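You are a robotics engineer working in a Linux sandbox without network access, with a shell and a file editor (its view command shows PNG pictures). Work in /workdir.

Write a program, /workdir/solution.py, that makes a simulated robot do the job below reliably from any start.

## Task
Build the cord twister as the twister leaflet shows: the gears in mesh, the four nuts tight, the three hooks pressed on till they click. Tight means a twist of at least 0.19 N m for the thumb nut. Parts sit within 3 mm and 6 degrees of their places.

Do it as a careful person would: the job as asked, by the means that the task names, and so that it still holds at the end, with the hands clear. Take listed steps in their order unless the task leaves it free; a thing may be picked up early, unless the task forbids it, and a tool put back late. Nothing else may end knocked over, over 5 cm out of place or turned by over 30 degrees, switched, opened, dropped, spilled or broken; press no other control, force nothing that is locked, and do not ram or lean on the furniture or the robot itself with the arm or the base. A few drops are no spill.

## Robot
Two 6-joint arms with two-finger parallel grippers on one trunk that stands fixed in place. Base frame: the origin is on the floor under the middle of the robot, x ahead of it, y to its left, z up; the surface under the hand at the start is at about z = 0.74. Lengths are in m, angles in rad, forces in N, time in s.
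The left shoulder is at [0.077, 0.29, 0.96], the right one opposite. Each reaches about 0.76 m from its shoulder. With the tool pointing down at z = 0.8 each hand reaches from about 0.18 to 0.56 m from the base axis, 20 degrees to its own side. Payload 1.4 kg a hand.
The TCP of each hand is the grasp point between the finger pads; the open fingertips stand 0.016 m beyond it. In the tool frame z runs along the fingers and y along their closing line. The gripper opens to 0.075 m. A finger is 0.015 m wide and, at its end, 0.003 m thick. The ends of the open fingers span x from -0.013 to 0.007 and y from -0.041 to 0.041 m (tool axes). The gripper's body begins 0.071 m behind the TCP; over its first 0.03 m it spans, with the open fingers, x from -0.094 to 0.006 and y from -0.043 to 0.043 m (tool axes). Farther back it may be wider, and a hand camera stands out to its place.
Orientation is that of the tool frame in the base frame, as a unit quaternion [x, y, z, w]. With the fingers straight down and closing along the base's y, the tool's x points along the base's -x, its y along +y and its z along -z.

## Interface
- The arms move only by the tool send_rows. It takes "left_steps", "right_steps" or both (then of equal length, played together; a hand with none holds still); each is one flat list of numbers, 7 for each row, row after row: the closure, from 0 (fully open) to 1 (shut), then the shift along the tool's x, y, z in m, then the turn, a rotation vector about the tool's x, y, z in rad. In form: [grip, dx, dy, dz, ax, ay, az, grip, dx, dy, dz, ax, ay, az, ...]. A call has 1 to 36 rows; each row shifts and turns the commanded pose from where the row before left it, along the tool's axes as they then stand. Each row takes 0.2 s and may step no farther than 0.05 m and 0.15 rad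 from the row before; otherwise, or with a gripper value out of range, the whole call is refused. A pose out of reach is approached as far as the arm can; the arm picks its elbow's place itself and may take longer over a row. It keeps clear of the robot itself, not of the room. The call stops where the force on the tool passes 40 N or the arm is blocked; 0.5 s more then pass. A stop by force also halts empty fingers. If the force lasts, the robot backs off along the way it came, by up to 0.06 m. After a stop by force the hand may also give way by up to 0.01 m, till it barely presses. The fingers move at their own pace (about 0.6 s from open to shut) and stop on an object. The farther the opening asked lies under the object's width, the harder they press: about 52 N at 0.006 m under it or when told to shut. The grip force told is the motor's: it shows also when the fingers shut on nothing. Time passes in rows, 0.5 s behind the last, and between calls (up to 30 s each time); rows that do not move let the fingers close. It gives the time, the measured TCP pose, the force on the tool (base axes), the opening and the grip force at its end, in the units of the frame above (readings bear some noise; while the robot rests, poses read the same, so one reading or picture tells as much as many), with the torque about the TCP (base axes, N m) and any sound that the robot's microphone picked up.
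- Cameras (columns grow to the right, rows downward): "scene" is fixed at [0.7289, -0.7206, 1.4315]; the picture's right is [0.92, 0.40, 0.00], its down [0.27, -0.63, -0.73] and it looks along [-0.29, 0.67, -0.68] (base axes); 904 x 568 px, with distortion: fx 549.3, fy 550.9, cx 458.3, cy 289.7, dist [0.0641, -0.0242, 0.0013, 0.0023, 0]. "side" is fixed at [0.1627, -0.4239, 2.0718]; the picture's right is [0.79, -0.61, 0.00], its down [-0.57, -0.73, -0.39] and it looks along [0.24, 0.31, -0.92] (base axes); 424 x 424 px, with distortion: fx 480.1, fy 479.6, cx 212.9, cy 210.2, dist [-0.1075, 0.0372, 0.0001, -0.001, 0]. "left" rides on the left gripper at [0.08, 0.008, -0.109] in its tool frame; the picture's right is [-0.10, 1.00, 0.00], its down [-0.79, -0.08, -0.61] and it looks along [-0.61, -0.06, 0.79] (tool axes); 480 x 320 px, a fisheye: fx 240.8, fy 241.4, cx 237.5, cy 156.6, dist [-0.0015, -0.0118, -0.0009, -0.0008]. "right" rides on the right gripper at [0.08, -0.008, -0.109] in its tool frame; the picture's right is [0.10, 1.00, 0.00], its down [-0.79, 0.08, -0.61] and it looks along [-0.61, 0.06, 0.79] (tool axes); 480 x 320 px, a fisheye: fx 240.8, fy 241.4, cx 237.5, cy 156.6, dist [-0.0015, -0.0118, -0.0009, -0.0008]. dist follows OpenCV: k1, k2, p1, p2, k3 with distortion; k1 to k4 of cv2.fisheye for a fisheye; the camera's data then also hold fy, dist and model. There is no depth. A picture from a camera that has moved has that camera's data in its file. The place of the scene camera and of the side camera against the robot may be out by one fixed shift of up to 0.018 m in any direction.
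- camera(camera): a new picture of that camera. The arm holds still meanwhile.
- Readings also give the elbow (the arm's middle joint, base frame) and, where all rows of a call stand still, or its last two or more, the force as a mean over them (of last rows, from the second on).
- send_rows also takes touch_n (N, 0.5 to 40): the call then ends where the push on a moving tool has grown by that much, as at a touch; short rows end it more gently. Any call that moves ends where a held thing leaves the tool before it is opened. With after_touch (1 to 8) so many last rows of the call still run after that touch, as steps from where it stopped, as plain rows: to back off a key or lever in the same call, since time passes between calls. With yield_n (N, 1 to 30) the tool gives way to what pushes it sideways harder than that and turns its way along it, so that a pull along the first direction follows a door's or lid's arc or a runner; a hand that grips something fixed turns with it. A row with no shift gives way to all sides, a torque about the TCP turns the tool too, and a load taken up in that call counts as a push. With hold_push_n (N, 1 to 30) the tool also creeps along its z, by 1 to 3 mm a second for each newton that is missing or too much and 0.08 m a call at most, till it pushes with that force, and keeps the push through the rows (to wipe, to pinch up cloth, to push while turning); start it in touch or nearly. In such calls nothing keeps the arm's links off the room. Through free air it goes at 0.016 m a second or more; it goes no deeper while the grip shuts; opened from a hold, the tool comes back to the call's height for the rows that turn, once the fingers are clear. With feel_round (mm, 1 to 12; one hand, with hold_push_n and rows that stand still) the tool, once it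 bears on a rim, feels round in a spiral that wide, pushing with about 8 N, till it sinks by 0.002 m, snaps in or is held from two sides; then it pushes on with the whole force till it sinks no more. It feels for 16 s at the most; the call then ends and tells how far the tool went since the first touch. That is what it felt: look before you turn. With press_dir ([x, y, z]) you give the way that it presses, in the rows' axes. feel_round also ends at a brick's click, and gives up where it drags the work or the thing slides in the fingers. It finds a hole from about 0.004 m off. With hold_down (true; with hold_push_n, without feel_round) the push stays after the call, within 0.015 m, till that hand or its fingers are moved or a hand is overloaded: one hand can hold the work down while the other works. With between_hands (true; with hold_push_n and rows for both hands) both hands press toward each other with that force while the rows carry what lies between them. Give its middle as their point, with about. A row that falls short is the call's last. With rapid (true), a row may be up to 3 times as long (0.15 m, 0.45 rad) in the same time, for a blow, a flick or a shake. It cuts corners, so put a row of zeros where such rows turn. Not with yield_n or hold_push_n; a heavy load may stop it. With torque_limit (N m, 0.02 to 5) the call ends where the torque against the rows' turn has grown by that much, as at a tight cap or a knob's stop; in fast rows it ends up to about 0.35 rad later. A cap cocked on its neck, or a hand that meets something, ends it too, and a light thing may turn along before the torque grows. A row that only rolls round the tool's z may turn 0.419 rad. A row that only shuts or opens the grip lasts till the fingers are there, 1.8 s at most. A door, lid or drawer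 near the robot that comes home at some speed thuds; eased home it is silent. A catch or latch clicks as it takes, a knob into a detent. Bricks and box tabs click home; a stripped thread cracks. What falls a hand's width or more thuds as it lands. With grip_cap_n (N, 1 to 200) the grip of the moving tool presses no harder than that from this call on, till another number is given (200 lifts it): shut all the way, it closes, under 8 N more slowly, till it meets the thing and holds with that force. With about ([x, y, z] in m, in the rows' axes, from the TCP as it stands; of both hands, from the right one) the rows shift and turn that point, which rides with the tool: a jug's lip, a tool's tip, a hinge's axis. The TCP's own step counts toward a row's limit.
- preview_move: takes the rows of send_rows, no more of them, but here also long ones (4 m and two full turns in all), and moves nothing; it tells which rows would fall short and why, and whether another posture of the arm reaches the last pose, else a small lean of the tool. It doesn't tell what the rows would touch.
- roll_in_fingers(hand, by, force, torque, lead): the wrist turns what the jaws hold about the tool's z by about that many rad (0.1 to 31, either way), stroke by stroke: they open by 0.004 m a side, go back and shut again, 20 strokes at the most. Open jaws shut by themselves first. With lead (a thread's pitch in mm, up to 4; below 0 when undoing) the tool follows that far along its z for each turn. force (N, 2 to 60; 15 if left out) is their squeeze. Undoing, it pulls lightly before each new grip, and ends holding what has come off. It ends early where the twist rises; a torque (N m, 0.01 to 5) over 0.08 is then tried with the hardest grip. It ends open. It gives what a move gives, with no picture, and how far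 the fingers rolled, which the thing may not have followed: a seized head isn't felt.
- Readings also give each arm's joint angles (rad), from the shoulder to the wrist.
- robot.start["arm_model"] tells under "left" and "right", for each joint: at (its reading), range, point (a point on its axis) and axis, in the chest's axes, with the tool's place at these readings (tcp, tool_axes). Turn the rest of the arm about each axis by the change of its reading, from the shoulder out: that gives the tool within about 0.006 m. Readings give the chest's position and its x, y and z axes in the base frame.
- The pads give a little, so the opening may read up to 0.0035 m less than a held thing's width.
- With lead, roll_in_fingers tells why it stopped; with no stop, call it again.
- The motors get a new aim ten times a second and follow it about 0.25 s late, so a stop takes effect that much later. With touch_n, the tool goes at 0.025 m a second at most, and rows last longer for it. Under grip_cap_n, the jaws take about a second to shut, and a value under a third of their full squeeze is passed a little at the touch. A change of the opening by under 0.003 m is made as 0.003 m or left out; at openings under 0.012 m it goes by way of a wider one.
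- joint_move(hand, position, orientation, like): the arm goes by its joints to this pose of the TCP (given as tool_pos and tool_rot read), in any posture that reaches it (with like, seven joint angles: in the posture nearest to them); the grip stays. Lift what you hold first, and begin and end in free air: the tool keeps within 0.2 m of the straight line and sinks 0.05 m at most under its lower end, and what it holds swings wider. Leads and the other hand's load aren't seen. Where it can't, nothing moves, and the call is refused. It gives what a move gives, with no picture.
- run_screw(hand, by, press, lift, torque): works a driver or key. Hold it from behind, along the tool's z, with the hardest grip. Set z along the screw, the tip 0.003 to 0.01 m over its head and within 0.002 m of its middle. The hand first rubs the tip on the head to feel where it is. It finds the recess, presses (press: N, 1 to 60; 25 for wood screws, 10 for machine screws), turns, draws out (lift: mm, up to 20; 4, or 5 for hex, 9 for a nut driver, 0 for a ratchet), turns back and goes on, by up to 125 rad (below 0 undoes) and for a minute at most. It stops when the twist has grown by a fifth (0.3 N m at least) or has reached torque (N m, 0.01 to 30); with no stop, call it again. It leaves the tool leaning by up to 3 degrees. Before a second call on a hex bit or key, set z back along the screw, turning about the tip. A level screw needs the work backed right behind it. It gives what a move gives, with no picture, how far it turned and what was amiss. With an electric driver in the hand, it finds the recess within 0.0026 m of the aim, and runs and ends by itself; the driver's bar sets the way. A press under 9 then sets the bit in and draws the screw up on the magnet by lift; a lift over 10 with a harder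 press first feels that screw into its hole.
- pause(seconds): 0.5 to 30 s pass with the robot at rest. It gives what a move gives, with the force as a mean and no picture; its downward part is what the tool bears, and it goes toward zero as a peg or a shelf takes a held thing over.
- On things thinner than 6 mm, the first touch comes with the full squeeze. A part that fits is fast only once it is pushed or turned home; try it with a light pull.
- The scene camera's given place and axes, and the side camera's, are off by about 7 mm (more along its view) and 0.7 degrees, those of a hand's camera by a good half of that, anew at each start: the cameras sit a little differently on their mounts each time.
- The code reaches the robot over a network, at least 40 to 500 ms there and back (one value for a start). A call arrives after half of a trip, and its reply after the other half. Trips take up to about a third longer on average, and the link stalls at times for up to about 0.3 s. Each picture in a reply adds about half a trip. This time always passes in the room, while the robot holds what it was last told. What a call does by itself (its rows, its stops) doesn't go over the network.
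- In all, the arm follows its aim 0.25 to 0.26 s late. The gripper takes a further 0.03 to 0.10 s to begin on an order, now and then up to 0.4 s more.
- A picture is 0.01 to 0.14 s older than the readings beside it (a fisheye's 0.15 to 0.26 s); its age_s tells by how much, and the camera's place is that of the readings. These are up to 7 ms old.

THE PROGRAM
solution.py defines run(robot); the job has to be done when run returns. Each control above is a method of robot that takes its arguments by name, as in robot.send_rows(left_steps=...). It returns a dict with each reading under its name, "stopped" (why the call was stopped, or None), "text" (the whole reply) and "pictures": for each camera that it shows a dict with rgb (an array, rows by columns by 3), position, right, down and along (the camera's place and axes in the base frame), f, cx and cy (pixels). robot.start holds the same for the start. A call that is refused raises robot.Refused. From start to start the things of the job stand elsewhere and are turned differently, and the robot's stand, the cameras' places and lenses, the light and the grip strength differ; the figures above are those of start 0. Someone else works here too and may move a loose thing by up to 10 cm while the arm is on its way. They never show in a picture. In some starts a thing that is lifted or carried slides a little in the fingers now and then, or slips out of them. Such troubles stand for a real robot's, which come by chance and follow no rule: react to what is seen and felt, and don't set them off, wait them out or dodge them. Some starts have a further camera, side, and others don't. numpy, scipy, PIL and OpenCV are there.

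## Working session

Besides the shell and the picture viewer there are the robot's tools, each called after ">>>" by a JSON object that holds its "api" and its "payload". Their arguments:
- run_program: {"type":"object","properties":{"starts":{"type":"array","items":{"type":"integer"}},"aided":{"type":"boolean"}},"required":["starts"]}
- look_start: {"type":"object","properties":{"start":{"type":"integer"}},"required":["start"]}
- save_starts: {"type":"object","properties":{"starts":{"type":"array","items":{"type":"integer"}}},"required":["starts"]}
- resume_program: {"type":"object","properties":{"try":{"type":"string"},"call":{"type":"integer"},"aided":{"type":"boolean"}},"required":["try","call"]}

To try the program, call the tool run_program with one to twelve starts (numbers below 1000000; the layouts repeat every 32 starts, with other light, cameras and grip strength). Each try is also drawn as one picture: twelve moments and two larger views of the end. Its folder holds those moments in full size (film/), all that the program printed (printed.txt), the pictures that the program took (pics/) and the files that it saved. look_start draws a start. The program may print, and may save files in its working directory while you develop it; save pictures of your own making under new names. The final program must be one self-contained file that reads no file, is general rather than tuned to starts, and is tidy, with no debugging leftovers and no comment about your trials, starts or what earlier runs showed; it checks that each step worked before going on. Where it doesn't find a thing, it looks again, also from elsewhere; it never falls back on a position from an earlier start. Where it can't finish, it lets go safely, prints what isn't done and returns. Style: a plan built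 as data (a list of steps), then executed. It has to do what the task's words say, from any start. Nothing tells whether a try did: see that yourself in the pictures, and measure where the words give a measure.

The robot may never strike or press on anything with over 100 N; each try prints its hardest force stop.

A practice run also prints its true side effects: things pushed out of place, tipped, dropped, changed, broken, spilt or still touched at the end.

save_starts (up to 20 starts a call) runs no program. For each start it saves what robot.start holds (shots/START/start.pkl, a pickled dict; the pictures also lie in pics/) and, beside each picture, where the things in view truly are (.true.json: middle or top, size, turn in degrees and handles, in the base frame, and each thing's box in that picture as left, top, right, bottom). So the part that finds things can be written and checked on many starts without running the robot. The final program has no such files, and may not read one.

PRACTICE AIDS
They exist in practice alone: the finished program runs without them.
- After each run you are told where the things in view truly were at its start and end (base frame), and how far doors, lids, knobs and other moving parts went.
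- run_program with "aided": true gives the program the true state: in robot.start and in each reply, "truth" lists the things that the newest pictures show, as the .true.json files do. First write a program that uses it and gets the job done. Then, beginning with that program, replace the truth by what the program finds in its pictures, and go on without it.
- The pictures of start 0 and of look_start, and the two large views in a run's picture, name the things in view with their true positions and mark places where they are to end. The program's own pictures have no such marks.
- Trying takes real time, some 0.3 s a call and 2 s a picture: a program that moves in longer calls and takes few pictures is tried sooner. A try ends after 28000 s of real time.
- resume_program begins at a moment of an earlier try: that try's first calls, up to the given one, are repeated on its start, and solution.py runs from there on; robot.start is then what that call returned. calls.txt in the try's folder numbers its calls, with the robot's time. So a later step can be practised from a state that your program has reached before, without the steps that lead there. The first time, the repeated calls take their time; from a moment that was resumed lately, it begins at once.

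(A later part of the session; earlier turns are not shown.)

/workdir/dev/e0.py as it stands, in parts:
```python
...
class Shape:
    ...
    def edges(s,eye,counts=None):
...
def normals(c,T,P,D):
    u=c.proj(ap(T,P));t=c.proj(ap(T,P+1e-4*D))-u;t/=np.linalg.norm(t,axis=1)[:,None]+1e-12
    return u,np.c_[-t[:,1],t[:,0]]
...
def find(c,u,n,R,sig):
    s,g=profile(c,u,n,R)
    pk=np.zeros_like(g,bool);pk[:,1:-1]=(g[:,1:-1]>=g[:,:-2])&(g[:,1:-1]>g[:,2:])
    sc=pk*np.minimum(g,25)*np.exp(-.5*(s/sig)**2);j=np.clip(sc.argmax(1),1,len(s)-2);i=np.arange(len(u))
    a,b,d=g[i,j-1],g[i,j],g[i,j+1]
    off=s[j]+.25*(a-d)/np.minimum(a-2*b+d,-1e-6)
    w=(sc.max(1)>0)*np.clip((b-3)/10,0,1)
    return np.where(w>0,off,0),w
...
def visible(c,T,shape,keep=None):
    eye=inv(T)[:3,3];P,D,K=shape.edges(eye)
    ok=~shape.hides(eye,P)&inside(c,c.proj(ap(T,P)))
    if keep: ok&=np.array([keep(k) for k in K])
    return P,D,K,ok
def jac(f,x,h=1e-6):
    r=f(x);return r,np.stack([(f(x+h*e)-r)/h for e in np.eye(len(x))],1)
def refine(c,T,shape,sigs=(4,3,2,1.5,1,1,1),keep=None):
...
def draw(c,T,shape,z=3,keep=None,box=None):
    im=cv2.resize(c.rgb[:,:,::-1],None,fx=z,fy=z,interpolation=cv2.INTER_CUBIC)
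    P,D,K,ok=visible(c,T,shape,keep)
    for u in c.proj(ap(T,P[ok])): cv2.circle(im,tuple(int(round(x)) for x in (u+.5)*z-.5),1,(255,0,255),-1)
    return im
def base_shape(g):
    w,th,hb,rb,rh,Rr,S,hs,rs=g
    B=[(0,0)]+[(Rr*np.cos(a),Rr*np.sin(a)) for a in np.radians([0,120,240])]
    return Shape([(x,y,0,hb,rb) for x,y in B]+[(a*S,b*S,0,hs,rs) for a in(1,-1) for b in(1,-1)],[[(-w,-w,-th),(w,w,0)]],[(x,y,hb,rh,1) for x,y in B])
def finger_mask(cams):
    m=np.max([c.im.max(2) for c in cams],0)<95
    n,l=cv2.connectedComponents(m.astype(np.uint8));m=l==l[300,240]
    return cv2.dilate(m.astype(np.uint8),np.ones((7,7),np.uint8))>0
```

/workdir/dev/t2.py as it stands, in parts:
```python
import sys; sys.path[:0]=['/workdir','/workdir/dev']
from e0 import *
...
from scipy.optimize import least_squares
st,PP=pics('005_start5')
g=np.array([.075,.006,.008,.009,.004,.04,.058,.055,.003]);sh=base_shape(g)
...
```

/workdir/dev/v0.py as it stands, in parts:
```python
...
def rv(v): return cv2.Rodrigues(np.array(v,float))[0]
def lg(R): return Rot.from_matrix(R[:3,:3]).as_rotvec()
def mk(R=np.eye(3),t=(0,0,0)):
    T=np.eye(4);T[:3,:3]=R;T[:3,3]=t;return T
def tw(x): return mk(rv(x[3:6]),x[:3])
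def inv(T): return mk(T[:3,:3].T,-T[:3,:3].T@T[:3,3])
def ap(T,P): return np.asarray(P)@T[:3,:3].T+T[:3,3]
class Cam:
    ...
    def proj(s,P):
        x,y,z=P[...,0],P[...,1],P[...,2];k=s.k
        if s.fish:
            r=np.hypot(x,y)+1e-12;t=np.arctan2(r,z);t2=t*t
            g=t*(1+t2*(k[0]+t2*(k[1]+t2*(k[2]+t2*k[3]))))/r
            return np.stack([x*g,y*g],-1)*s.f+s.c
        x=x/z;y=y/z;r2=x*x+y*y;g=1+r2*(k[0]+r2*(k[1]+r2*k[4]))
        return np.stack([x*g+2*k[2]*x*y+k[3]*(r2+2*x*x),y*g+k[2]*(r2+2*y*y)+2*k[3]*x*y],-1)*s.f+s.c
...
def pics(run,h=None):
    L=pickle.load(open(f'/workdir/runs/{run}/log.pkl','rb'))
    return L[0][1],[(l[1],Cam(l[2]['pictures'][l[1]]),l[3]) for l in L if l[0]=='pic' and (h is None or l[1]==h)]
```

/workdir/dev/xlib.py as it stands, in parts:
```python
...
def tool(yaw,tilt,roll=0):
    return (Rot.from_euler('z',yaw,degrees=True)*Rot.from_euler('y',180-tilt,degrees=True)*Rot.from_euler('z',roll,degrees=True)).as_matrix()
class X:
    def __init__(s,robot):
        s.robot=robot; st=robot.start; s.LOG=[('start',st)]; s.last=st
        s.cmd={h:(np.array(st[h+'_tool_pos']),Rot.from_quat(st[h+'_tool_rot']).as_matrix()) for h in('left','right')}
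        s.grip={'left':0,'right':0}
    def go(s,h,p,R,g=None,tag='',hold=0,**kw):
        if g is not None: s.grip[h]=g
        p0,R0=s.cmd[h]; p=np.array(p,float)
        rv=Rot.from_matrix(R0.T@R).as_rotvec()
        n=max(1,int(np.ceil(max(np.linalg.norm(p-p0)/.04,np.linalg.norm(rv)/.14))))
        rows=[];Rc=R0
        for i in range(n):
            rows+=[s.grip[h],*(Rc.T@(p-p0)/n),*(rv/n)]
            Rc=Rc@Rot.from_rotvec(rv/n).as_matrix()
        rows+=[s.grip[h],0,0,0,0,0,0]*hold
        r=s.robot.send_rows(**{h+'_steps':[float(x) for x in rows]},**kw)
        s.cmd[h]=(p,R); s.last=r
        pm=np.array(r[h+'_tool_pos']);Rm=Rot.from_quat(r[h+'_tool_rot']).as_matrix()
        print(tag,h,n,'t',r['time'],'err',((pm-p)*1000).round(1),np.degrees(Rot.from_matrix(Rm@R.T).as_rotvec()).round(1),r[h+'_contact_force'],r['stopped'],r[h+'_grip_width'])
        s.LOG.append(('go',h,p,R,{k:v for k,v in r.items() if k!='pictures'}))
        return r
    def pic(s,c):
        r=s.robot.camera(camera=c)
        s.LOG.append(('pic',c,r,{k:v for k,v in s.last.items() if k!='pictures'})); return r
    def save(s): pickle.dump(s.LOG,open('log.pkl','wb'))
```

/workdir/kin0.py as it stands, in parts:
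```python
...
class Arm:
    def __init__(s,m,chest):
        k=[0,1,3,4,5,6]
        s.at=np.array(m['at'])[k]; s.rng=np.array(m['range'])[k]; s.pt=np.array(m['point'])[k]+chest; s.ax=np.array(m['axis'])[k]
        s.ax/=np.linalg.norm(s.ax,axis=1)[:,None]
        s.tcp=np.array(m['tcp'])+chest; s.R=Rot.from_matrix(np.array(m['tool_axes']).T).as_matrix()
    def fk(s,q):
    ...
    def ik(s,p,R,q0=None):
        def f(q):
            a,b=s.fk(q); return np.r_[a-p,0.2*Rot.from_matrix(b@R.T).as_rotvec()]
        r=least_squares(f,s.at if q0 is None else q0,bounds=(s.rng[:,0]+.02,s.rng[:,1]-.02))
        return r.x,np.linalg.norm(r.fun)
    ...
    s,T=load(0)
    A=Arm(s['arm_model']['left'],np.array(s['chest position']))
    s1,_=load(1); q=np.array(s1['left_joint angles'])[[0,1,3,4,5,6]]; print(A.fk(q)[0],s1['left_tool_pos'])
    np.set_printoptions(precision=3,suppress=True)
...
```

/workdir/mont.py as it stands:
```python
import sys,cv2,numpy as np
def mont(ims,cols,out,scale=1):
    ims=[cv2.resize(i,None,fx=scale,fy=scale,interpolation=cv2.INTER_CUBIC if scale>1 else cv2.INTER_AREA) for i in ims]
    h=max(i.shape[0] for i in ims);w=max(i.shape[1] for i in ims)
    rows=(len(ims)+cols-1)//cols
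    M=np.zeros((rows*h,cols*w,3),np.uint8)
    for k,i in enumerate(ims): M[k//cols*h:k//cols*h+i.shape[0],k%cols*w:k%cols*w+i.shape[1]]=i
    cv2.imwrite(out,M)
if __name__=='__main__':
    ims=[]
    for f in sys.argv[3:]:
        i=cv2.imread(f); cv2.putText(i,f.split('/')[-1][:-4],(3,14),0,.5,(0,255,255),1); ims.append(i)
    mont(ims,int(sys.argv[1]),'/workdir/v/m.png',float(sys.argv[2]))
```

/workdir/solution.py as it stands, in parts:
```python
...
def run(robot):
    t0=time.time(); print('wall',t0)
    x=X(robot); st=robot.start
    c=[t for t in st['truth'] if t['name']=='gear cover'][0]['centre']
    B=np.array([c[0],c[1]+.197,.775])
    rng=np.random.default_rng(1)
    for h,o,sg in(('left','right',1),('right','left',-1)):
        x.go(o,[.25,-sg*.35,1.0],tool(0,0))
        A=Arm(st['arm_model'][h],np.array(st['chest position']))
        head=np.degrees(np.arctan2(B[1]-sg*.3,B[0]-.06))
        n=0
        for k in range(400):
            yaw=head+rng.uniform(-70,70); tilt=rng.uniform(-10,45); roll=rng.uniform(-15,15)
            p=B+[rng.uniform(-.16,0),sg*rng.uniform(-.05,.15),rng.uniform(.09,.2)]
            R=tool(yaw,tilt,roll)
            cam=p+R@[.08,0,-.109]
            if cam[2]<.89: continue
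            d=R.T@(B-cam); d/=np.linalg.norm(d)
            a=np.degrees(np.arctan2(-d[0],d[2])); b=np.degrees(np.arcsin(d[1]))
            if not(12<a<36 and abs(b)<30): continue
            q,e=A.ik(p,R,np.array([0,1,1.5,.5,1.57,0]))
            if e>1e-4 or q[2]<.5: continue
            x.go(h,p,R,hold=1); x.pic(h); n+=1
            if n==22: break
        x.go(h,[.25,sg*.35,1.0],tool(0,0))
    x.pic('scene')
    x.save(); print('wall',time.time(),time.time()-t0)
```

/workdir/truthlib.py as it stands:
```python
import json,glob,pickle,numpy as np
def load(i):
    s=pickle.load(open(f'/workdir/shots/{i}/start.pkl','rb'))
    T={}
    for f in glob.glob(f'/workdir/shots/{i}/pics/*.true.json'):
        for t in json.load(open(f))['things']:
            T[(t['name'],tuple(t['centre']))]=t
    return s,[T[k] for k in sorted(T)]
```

View /workdir/v/a.png

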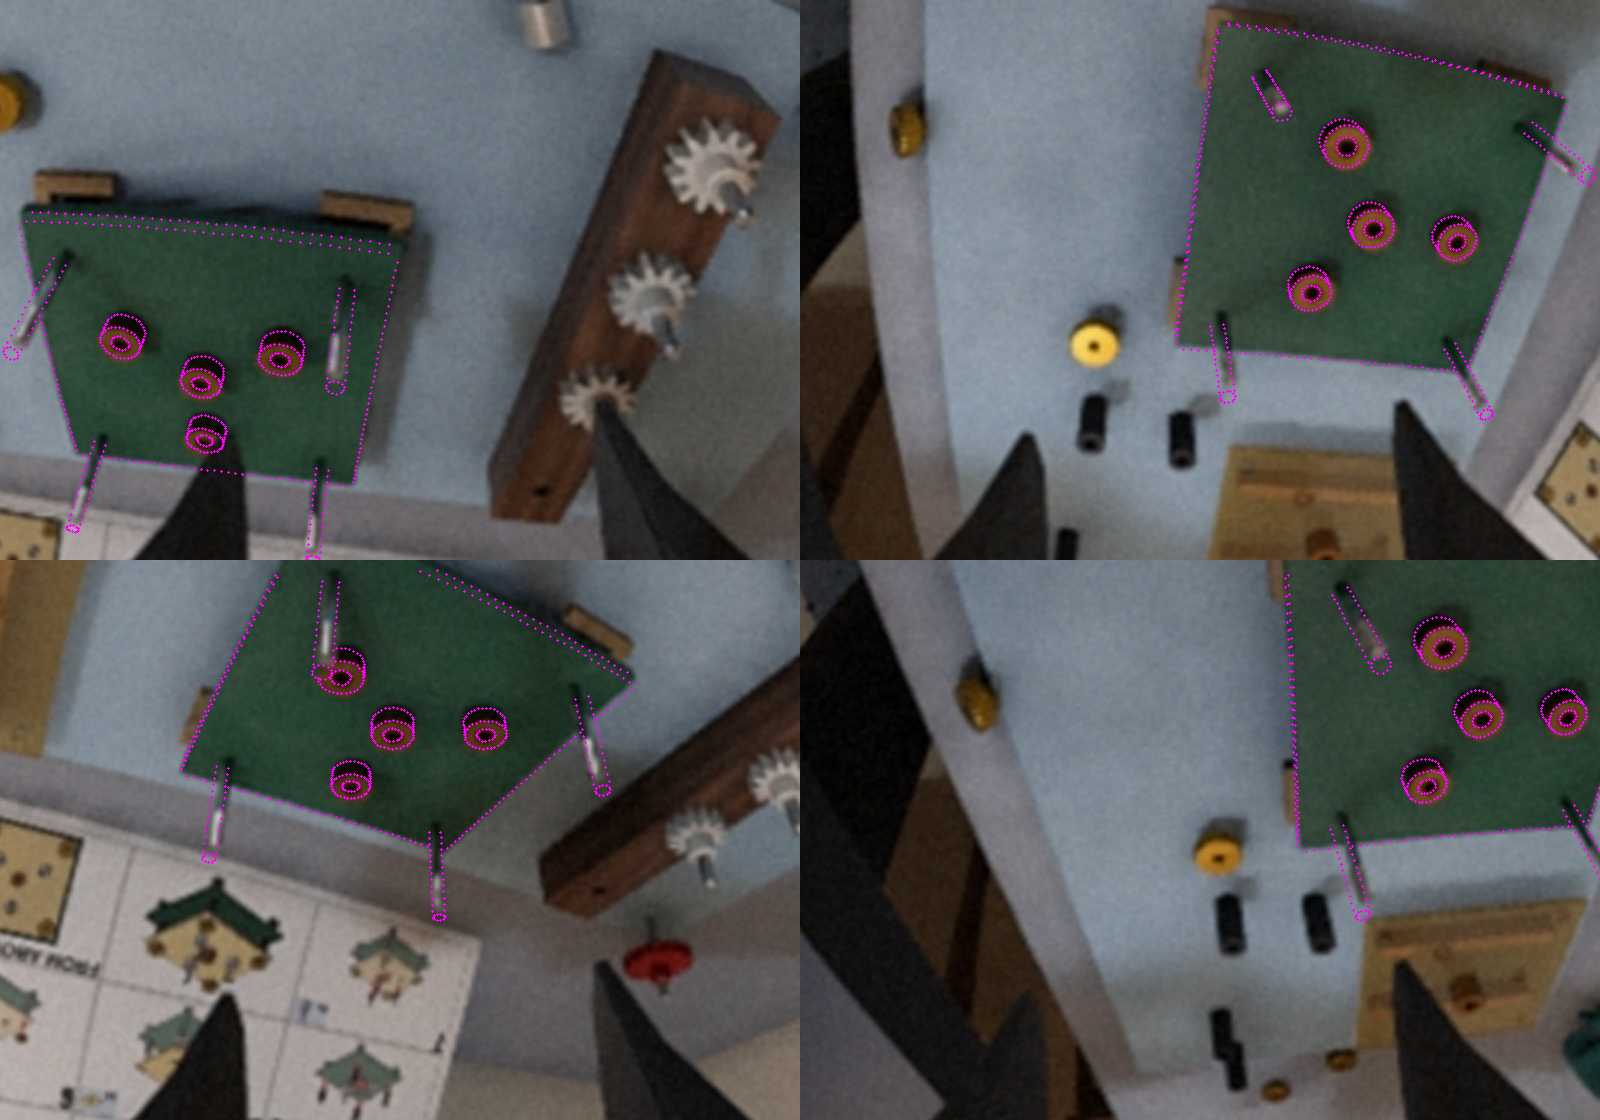

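```bash
cd /workdir; cat > dev/t3.py <<'E'
import sys; sys.path[:0]=['/workdir','/workdir/dev']
from e0 import *
from mont import mont
from scipy.optimize import least_squares
def bushes(c):
    im=c.im;o=((im[...,0]-im[...,1])/(im.sum(2)+20)>.06)&(im[...,1]>im[...,2])
    gr=(im[...,1]>1.1*im[...,0])&(im[...,1]>im[...,2]*.95)
    n,l,stt,cen=cv2.connectedComponentsWithStats(o.astype(np.uint8));out=[]
    for i in range(1,n):
        if 30<stt[i,4]<1500:
            ring=cv2.dilate((l==i).astype(np.uint8),np.ones((9,9),np.uint8))>cv2.dilate((l==i).astype(np.uint8),np.ones((5,5),np.uint8))
            if gr[ring].mean()>.5: out.append(cen[i])
    return np.array(out)
g=np.array([.076,.008,.010,.0095,.004,.04,.058,.053,.003]);sh=base_shape(g)
V=[]
for run in('005_start5','005_start7','005_start0','005_start3'):
  st,PP=pics(run)
  cv=[t for t in st['truth'] if t['name']=='gear cover'][0]['centre']
  for h in('left','right'):
    m=finger_mask([c for k,c,r in PP if k==h])
    for k,c,r in PP:
        if k==h:c.mask=m
  for h,c,r in PP[:44]:
    b=bushes(c)
    if len(b)!=4: continue
    T0=inv(c.T)@mk(t=[cv[0]-.03,cv[1]+.227,.78]);Q=np.c_[sh.cyls[:4,:2],np.full(4,.008)]
    u=c.proj(ap(T0,Q));u+=b.mean(0)-u.mean(0);m=b[np.linalg.norm(u[:,None]-b,axis=2).argmin(1)]
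    x=least_squares(lambda x:np.r_[(c.proj(ap(tw(x)@T0,Q))-m).ravel(),x[:3]/.01,x[3:]/.06],np.zeros(6)).x
    T,q,C=refine(c,tw(x)@T0,sh,sigs=(6,4,3,2))
    V.append([run,h,c,r,T,q])
print(len(V))
free=[0,1,2,3,4,6,7,8]
for sig in(3,2,2,1.5,1.5,1,1,1,1,1):
    Hs=np.zeros((8,8));bs=np.zeros(8);back=[];res={}
    for v in V:
        c,T=v[2],v[4];P,D,K,ok=visible(c,T,sh);eye=inv(T)[:3,3]
        u,n=normals(c,T,P[ok],D[ok]);off,w=find(c,u,n,np.ceil(2.5*sig),sig);m=u+off[:,None]*n
        def f(x):
            gg=g.copy();gg[free]+=x[6:]
            Pp=base_shape(gg).edges(eye)[0][ok] if x[6:].any() else P[ok]
            return ((c.proj(ap(T@tw(x),Pp))-m)*n).sum(1)
        r,J=jac(f,np.zeros(14));W=w/(1+(r/(.5*sig))**2);H=J.T@(W[:,None]*J);b=J.T@(W*r)
        A=np.linalg.inv(H[:6,:6]);v[5]=(w*(abs(r)<.7)).sum()/len(w)
        if v[5]>.35 or sig>1.5: Hs+=H[6:,6:]-H[6:,:6]@A@H[:6,6:];bs+=b[6:]-H[6:,:6]@A@b[:6]
        back.append((A,H[:6,6:],b[:6]))
        for k,a,ww in zip(K[ok],r,w): res.setdefault(k,[]).append((a,ww))
    d=-np.linalg.solve(Hs,bs);g[free]+=d;sh=base_shape(g)
    for v,(A,B,b) in zip(V,back): v[4]=v[4]@tw(-A@(b+B@d))
    print(sig,g*1000,np.median([v[5] for v in V]))
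for k,a in res.items():
    a=np.array(a);print(k,len(a),'w %.2f med %.2f mad %.2f'%(a[:,1].mean(),np.median(a[a[:,1]>.5,0]),np.median(abs(a[a[:,1]>.5,0]))),end=' | ')
pickle.dump([(v[0],v[1],v[2].T,v[3],v[4],v[5]) for v in V],open('/workdir/dev/basefits.pkl','wb'))
V.sort(key=lambda v:np.linalg.norm(v[4][:3,3]))
ims=[]
for v in V[:4]:
    u=(v[2].proj(v[4][:3,3])*4).astype(int);y=max(u[1]-280,0);x=max(u[0]-450,0)
    ims.append(draw(v[2],v[4],sh,4)[y:y+600,x:x+900])
mont(ims,2,'/workdir/v/a.png')
E
time python3 dev/t3.py
```

```text
120
3 [77.0575  6.0634 11.8011  9.164   3.5039 40.     57.8302 54.1862  2.433 ] 0.6434128
2 [77.1351  6.4836 12.058   9.1805  3.4702 40.     57.6818 54.1841  2.3245] 0.78632104
2 [77.149   6.8532 12.1118  9.1843  3.468  40.     57.5829 54.1028  2.2859] 0.81009364
1.5 [77.1097  7.2113 12.1084  9.2045  3.4687 40.     57.5232 54.0094  2.3135] 0.82489
1.5 [77.0976  7.3311 12.1088  9.21    3.4687 40.     57.4732 53.9392  2.3418] 0.8254436
1 [77.0615  7.4537 12.0983  9.2258  3.4689 40.     57.4371 53.8604  2.3955] 0.82759786
1 [77.0483  7.5022 12.0942  9.2311  3.4685 40.     57.4067 53.7913  2.4393] 0.83162975
1 [77.0427  7.5257 12.092   9.2329  3.4681 40.     57.3816 53.7264  2.4746] 0.8327431
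1 [77.0401  7.5385 12.0905  9.2336  3.4686 40.     57.3624 53.6622  2.5027] 0.8346234
1 [77.038   7.5481 12.0892  9.2344  3.4685 40.     57.3469 53.6044  2.5244] 0.83476555
c0lo 2057 w 0.97 med 0.27 mad 0.28 | c0hi 3613 w 0.99 med -0.17 mad 0.18 | c0s 919 w 0.97 med -0.02 mad 0.32 | c1lo 2030 w 0.99 med 0.31 mad 0.32 | c1hi 3594 w 0.99 med -0.15 mad 0.20 | c1s 908 w 0.97 med -0.07 mad 0.28 | c2lo 1995 w 0.98 med 0.28 mad 0.29 | c2hi 3678 w 1.00 med -0.16 mad 0.19 | c2s 915 w 0.98 med -0.04 mad 0.29 | c3lo 2045 w 0.98 med 0.27 mad 0.29 | c3hi 3762 w 0.99 med -0.16 mad 0.18 | c3s 944 w 0.97 med -0.00 mad 0.36 | c4hi 1138 w 0.89 med 0.07 mad 0.64 | c4s 2835 w 0.95 med 0.05 mad 0.32 | c5hi 1254 w 0.88 med 0.06 mad 0.59 | c5s 3085 w 0.94 med 0.16 mad 0.41 | c6hi 1291 w 0.90 med 0.21 mad 0.53 | c6s 2984 w 0.90 med 0.06 mad 0.51 | c7hi 1425 w 0.93 med 0.09 mad 0.50 | c7s 3287 w 0.90 med 0.09 mad 0.50 | r0 1806 w 0.99 med 0.01 mad 0.09 | r1 1795 w 0.99 med 0.03 mad 0.09 | r2 1849 w 0.99 med -0.02 mad 0.11 | r3 1885 w 0.99 med 0.01 mad 0.09 | b0hi 16559 w 0.92 med 0.03 mad 0.16 | b0lo 6467 w 0.78 med 0.03 mad 0.22 | 
real	0m20.957s
user	0m20.809s
sys	0m0.391s
```

View /workdir/v/a.png

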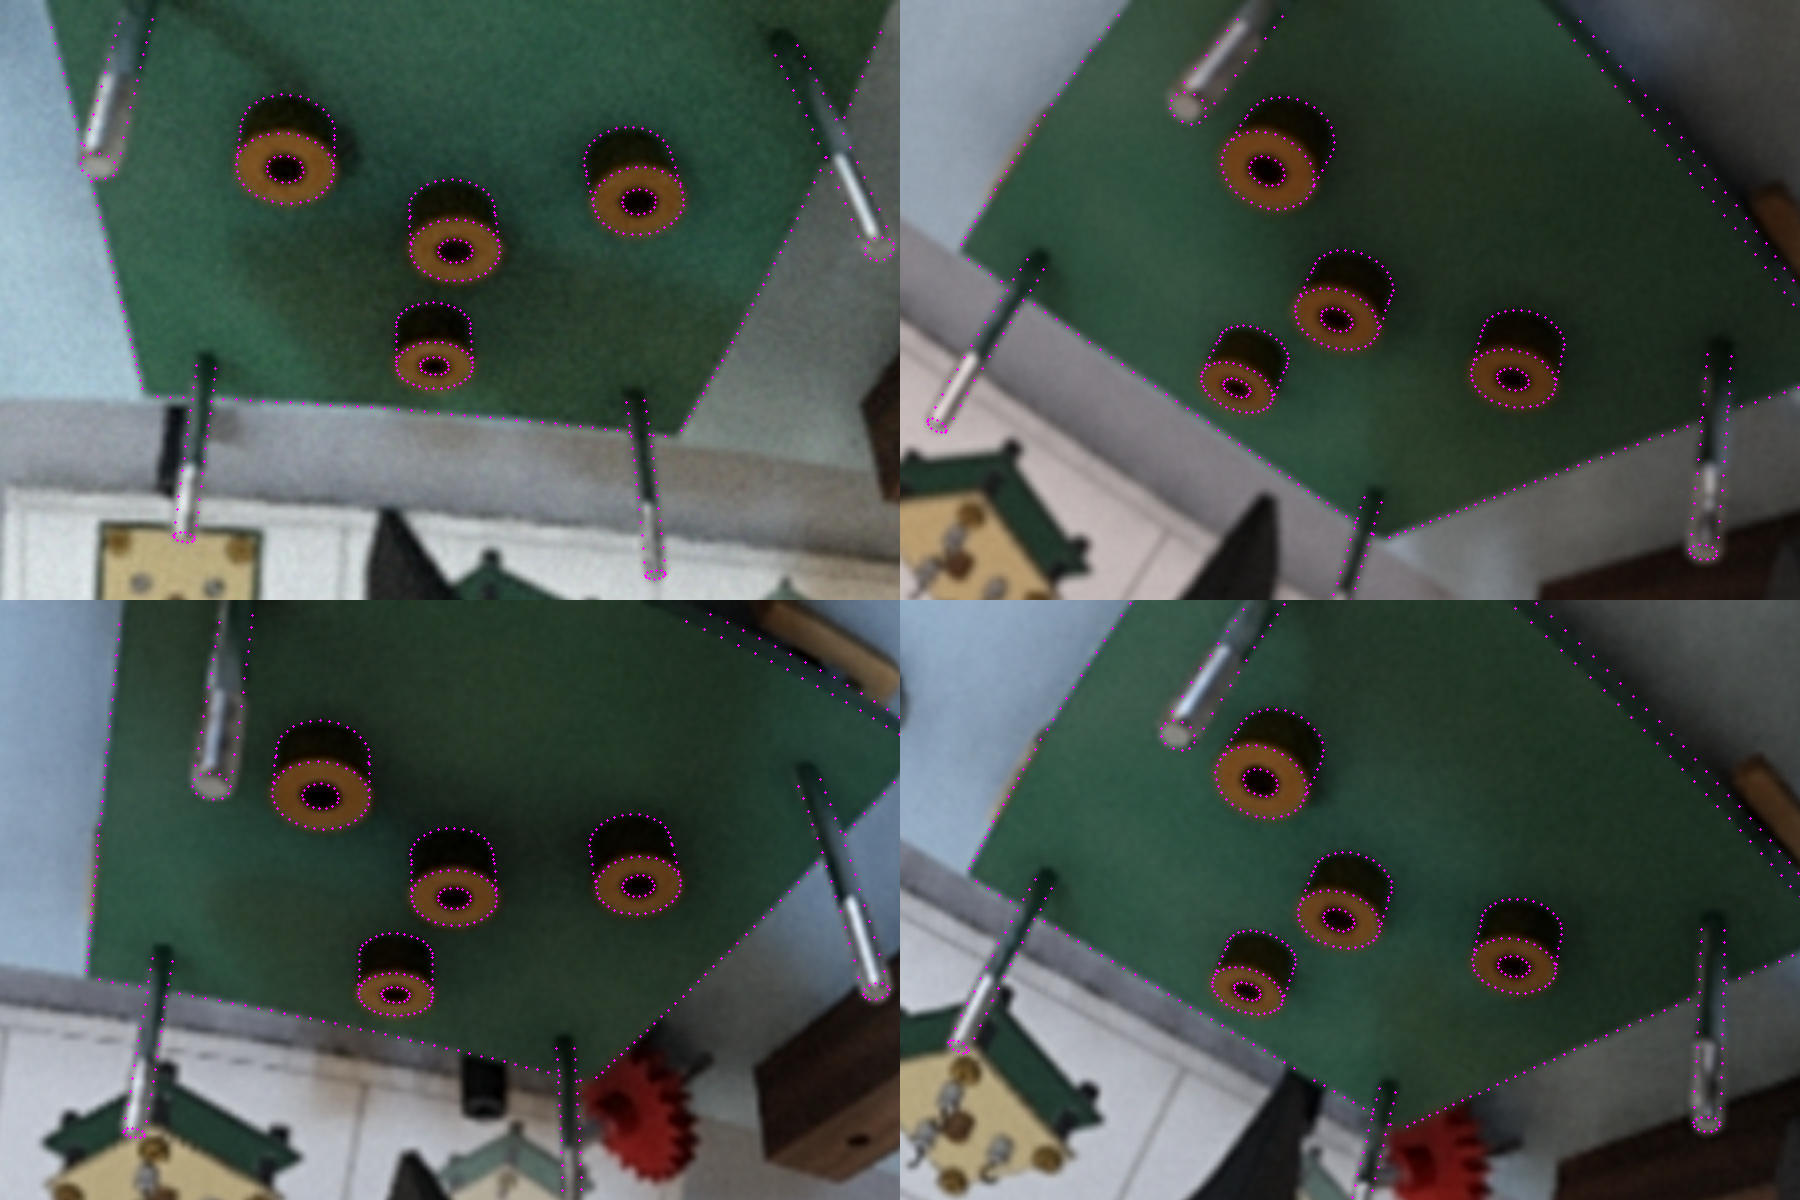

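```bash
cd /workdir; cat > dev/t4.py <<'E'
import sys; sys.path[:0]=['/workdir','/workdir/dev']
from e0 import *
from scipy.optimize import least_squares
F=pickle.load(open('/workdir/dev/basefits.pkl','rb'))
IDX=[0,1,3,4,5,6]
class K:
    def __init__(s,m,chest):
        s.at=np.array(m['at'])[IDX]; s.pt=np.array(m['point'])[IDX]+chest; s.ax=np.array(m['axis'])[IDX]; s.ax/=np.linalg.norm(s.ax,axis=1)[:,None]
        s.T0=mk(Rot.from_matrix(np.array(m['tool_axes']).T).as_matrix(),np.array(m['tcp'])+chest)
    def chain(s,q):
        T=np.eye(4);pts=[];axs=[]
        for i in range(6):
            pts.append(ap(T,s.pt[i]));axs.append(T[:3,:3]@s.ax[i])
            r=rv(s.ax[i]*(q[i]-s.at[i]));T=T@mk(r,s.pt[i]-r@s.pt[i])
        return T@s.T0,np.array(pts),np.array(axs)
    def tau(s,q):
        T,p,a=s.chain(q)
        coms=[(1,(p[1]+p[2])/2,1.4),(2,(p[2]+p[3])/2,1.0),(3,p[4],.45),(4,p[5],.4),(5,ap(T,[-.04,0,-.08]),.7)]
        return np.array([sum(a[i]@np.cross(c-p[i],[0,0,-9.81*m]) for j,c,m in coms if j>=i) for i in range(6)])
if __name__=='__main__':
  for run in('005_start5','005_start7','005_start0','005_start3'):
    L=pickle.load(open(f'/workdir/runs/{run}/log.pkl','rb'));st=L[0][1]
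    A={h:K(st['arm_model'][h],np.array(st['chest position'])) for h in('left','right')}
    hist={h:[np.array(l[4][h+'_joint angles'])[IDX] for l in L if l[0]=='go'] for h in A}
    times=[l[4]['time'] for l in L if l[0]=='go']
    D=[]
    for r_,h,Tn,r,T,q in F:
        if r_==run and q>.65:
            qq=np.array(r[h+'_joint angles'])[IDX];i=times.index(r['time'])
            Tt=mk(Rot.from_quat(r[h+'_tool_rot']).as_matrix(),r[h+'_tool_pos'])
            D.append((h,qq,A[h].tau(qq),np.sign(qq-hist[h][i-1]),Tn,T,inv(Tt)@Tn,A[h].chain(qq)[0]))
    mount={h:(lambda M:mk(Rot.from_matrix(M[:,:3,:3]).mean().as_matrix(),M[:,:3,3].mean(0)))(np.array([d[6] for d in D if d[0]==h])) for h in A}
    cv=[t for t in st['truth'] if t['name']=='gear cover'][0]['centre']
    print(run,len(D),cv)
    for name,pc,pb,pd in(('off',0,0,0),('off+comp',1,0,0),('off+comp+lash',1,1,0),('all',1,1,1)):
        def f(x,raw=False):
            out=[]
            for h,q,tau,dr,Tn,T,M,T0 in D:
                y=x[7:].reshape(2,30)[int(h=='right')]
                Tq=A[h].chain(q+y[:6]+y[6:12]*tau+y[12:18]*np.tanh(tau/.05)+y[18:24]*dr)[0]
                Tc=Tq@inv(T0)@Tn@tw(y[24:30]);Ts=T.copy();Ts[:3,3]*=1+x[6]
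                E=inv(tw(x[:6]))@Tc@Ts
                out.append(np.r_[E[:3,3]/.0005,lg(E)/.002])
            if raw: return np.array(out)
            pri=np.r_[[.05]*6,[.02 if pc else 1e-7]*6,[.02 if pb else 1e-7]*6,[.02 if pd else 1e-7]*6,[.003]*3,[.007]*3]
            return np.r_[np.ravel(out),x[7:]/np.tile(pri,2),x[3:5]/1e-3]
        x=np.zeros(67);x[:3]=cv[0]-.03,cv[1]+.227,.78
        for it in range(4):
            r,J=jac(f,x);x=x-np.linalg.lstsq(J,r,rcond=None)[0]
        r=f(x,True);print('  ',name,'rms mm',r[:,:3].std(0)*.5,'deg',np.degrees(r[:,3:].std(0)*.002),'base',x[:3],np.degrees(x[5]).round(2),'scale',round(1+x[6],4))
        if name=='all':
          for y in x[7:].reshape(2,30):
            print('      off',np.degrees(y[:6]).round(2),'comp',np.degrees(y[6:12]).round(2),'lash',np.degrees(y[12:18]).round(2),'dir',np.degrees(y[18:24]).round(2),'cam',(y[24:27]*1e3).round(1),np.degrees(y[27:]).round(2))
E
time python3 dev/t4.py
```

```text
005_start5 30 [0.472, -0.107, 0.775]
   off rms mm [0.6093 0.9157 0.7292] deg [0.1509 0.108  0.1408] base [0.4441 0.1035 0.7765] -1.65 scale 1.0137
   off+comp rms mm [0.6197 0.8672 0.6296] deg [0.1507 0.1113 0.14  ] base [0.4429 0.1027 0.7765] -1.76 scale 1.0126
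   off+comp+lash rms mm [0.612  0.8499 0.6207] deg [0.1489 0.112  0.1356] base [0.4428 0.1026 0.7762] -1.74 scale 1.0128
   all rms mm [0.6164 0.6049 0.6604] deg [0.1353 0.0929 0.1322] base [0.4439 0.1024 0.7756] -1.78 scale 1.0116
      off [ 1.63 -0.08 -0.27 -2.18 -0.05 -1.31] comp [ 0.    0.01  0.1   0.19 -0.37  0.01] lash [-0.   -0.01 -0.04 -0.35  0.02  0.25] dir [-0.06 -0.03 -0.06 -0.   -0.13 -0.01] cam [-0.5 -6.4 -3. ] [-0.26  0.01  0.07]
      off [-1.22 -0.03  1.12  1.17  2.39 -0.78] comp [ 0.    0.04 -0.16  0.51 -0.36  0.02] lash [-0.   -0.    0.18  0.19  0.03  0.38] dir [-0.06 -0.01 -0.02  0.07 -0.14 -0.06] cam [ 0.3 -1.2  5.6] [-0.46  0.37  0.27]
005_start7 35 [0.522, -0.107, 0.775]
   off rms mm [0.7963 0.7952 0.7519] deg [0.1506 0.1051 0.1295] base [0.4896 0.1096 0.7771] -0.76 scale 1.0111
   off+comp rms mm [0.7283 0.7362 0.6362] deg [0.1309 0.1042 0.1311] base [0.4877 0.1097 0.7794] -0.76 scale 1.0099
   off+comp+lash rms mm [0.687  0.7261 0.6343] deg [0.1302 0.1009 0.1287] base [0.4878 0.1098 0.7791] -0.77 scale 1.0101
   all rms mm [0.6522 0.6644 0.5966] deg [0.1179 0.1037 0.1201] base [0.4889 0.1086 0.7796] -0.91 scale 1.0086
      off [-0.13 -0.95 -0.09 -1.54 -2.08 -1.92] comp [-0.    0.08  0.1   0.17 -0.59  0.03] lash [ 0.   -0.15 -0.02  0.91  0.05  0.6 ] dir [-0.05 -0.05 -0.06 -0.09 -0.1  -0.05] cam [  1.9   1.3 -11.6] [0.14 0.22 0.15]
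      off [-1.   -0.15  0.58  1.18 -0.16 -0.96] comp [ 0.    0.03 -0.04  0.21  0.61  0.02] lash [-0.   -0.02  0.09  0.19 -0.03  0.49] dir [-0.03 -0.03 -0.05 -0.   -0.02 -0.  ] cam [-2.2  0.5 -0.1] [0.05 0.   0.09]
005_start0 23 [0.572, -0.257, 0.775]
   off rms mm [0.5347 0.6494 0.5718] deg [0.1613 0.1283 0.1594] base [ 0.5357 -0.0475  0.7803] -1.77 scale 1.0114
   off+comp rms mm [0.5114 0.6567 0.5427] deg [0.1605 0.124  0.1303] base [ 0.5361 -0.0473  0.7776] -1.76 scale 1.0119
   off+comp+lash rms mm [0.5161 0.6709 0.5422] deg [0.1535 0.121  0.1181] base [ 0.5362 -0.0469  0.7782] -1.73 scale 1.0119
   all rms mm [0.4831 0.4913 0.5316] deg [0.1452 0.1091 0.1166] base [ 0.5375 -0.0471  0.7768] -1.65 scale 1.0108
      off [ 2.06  0.38 -0.81 -1.04  1.18 -2.31] comp [-0.    0.01  0.09  0.22  0.38  0.02] lash [-0.    0.06 -0.13 -0.17 -0.    0.42] dir [-0.06  0.01  0.01 -0.03 -0.03 -0.04] cam [-0.6  3.7 -3.9] [-0.28  0.05  0.13]
      off [-2.3   0.95 -0.99  2.48 -1.42 -1.03] comp [-0.   -0.02  0.12  0.   -0.09 -0.08] lash [ 0.    0.15 -0.16  0.4   0.1  -1.65] dir [-0.04  0.02  0.07 -0.01 -0.09 -0.05] cam [-0.   3.2  2.6] [-0.47  0.26  0.2 ]
005_start3 29 [0.622, -0.107, 0.775]
   off rms mm [0.6979 0.932  0.4815] deg [0.1081 0.0895 0.1785] base [0.588  0.1097 0.7832] -1.07 scale 1.0103
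   off+comp rms mm [0.6325 0.8169 0.3524] deg [0.1054 0.103  0.1614] base [0.5872 0.1098 0.783 ] -1.07 scale 1.0093
   off+comp+lash rms mm [0.6172 0.8069 0.3468] deg [0.1033 0.1043 0.1551] base [0.5872 0.1102 0.7828] -1.02 scale 1.009
   all rms mm [0.5931 0.7101 0.2898] deg [0.0981 0.1042 0.1456] base [0.5877 0.1094 0.7821] -1.0 scale 1.0069
      off [ 1.24 -0.63 -0.66 -0.11  1.   -2.83] comp [ 0.    0.05  0.09  0.12 -0.21  0.07] lash [ 0.   -0.1  -0.11 -0.02 -0.02  1.43] dir [-0.04 -0.02  0.01  0.01 -0.05  0.04] cam [ 3.2  2.1 -3.4] [0.28 0.68 0.42]
      off [-1.14  0.84  1.43  2.14 -0.48  1.46] comp [-0.   -0.01 -0.4   0.62  0.61  0.01] lash [0.   0.13 0.23 0.34 0.2  0.23] dir [-0.01  0.03  0.04  0.07  0.03 -0.1 ] cam [-0.8  3.   2.7] [-0.91 -0.    0.04]
real	0m19.474s
user	0m26.113s
sys	0m0.068s
```

```bash
cd /workdir
python3 -c "
import cv2,numpy as np
from mont import mont
P='runs/004_start5/pics/'
def c(f,x,y,w=220,h=170):
    i=cv2.imread(P+f+'.png')[y:y+h,x:x+w]; return (255*(i/255.)**.55).astype(np.uint8)
mont([c('046_left',90,120),c('031_left',130,120),c('065_right',180,110),c('024_scene',470,170)],2,'v/a.png',4)
"
```

```text
(no output)
```

View /workdir/v/a.png

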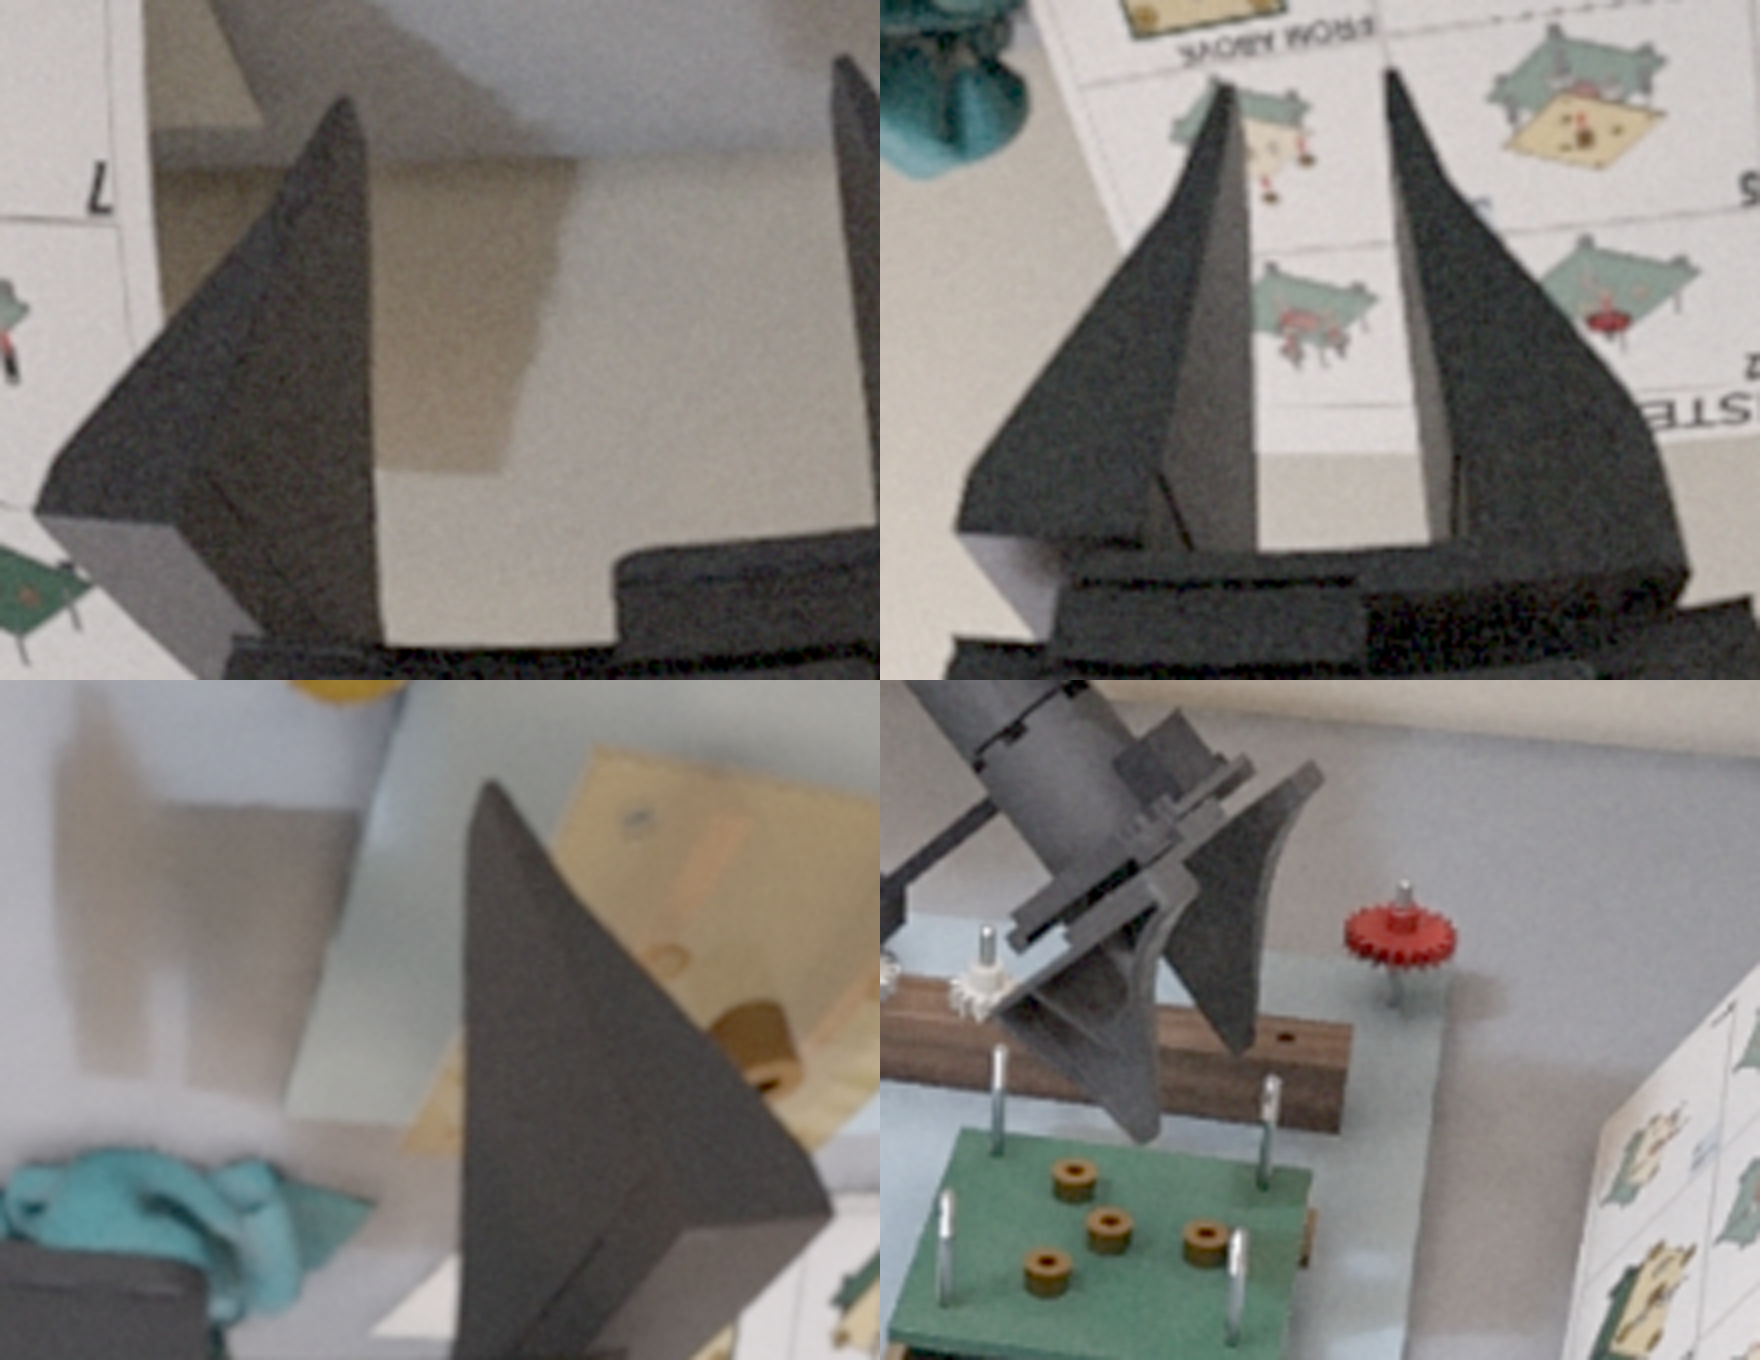

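```bash
cd /workdir; sed -i "s/^        print(tag,h,n,'t'/        s.say(tag,h,n,'t'/; s/^    def pic(s,c):/    def say(s,*a): print(*a,file=open('log.txt','a'))\n    def pic(s,c,tag=None):/; s/if k!='pictures'})); return r/if k!='pictures'},tag)); return r/" dev/xlib.py
cat > solution.py <<'E'
import sys; sys.path.insert(0,'/workdir/dev'); sys.path.insert(0,'/workdir')
from xlib import *
from kin0 import Arm
def run(robot):
    x=X(robot); st=robot.start
    tr=lambda n:[np.array(t['centre']) for t in st['truth'] if t['name']==n]
    c=tr('gear cover')[0]
    B=np.array([c[0]-.03,c[1]+.215,.776])
    rng=np.random.default_rng(2)
    for h,o,sg in(('left','right',1),('right','left',-1)):
        x.go(o,[.25,-sg*.35,1.0],tool(0,0))
        A=Arm(st['arm_model'][h],np.array(st['chest position']))
        x.go(h,[.42,sg*.3,.93],tool(0,-12))
        for g in(0,.3,.55,.8,1):
            x.go(h,*x.cmd[h],g=g,hold=4); x.pic(h,'finger')
        x.grip[h]=0
        T=[('base',B,6)]
        if h=='left': T+=[('drive',tr('drive gear')[0],8),('small',tr('small gear')[1],8),('hook',tr('strand hook')[1],8)]
        else: T+=[('cover',c,10),('nut',tr('thumb nut')[2],6),('spacer',tr('spacer')[1],6)]
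        for tag,P,N in T:
            head=np.degrees(np.arctan2(P[1]-sg*.3,P[0]-.06)); n=0;V=[]
            for k in range(3000):
                yaw=head+rng.uniform(-100,100); tilt=rng.uniform(-10,45)
                p=P+[rng.uniform(-.12,.1),rng.uniform(-.12,.12),0]; p[2]=rng.uniform(.86,.9)+(.04 if tag=='base' else 0)
                R=tool(yaw,tilt)
                cam=p+R@[.08,0,-.109]
                if cam[2]<.87 or p[0]>B[0]+.12 and abs(p[1]-B[1])<.25: continue
                d=R.T@(P-cam); L=np.linalg.norm(d); d/=L
                a=np.degrees(np.arctan2(-d[0],d[2])); b=np.degrees(np.arcsin(d[1]))
                if not(12<a<32 and abs(b)<25 and L<(.25 if tag in('base','cover') else .19)): continue
                q,e=A.ik(p,R,np.array([0,1,1.5,.5,1.57,0]))
                if e>1e-4 or q[2]<.5: continue
                V.append((yaw,p,R))
                if len(V)==N: break
            for yaw,p,R in sorted(V,key=lambda v:v[0]):
                x.go(h,p,R,hold=3); x.pic(h,tag)
        x.go(h,[.25,sg*.35,1.0],tool(0,0))
    x.go('left',[.33,.12,.93],tool(0,0),g=1,hold=3)
    for p,R in(([.33,.02,.90],tool(90,50)),([.30,.02,.92],tool(80,50)),([.36,.02,.95],tool(85,50))):
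        x.go('right',p,R,hold=3); x.pic('right','hand')
    x.save()
E
```

```text
(no output)
```

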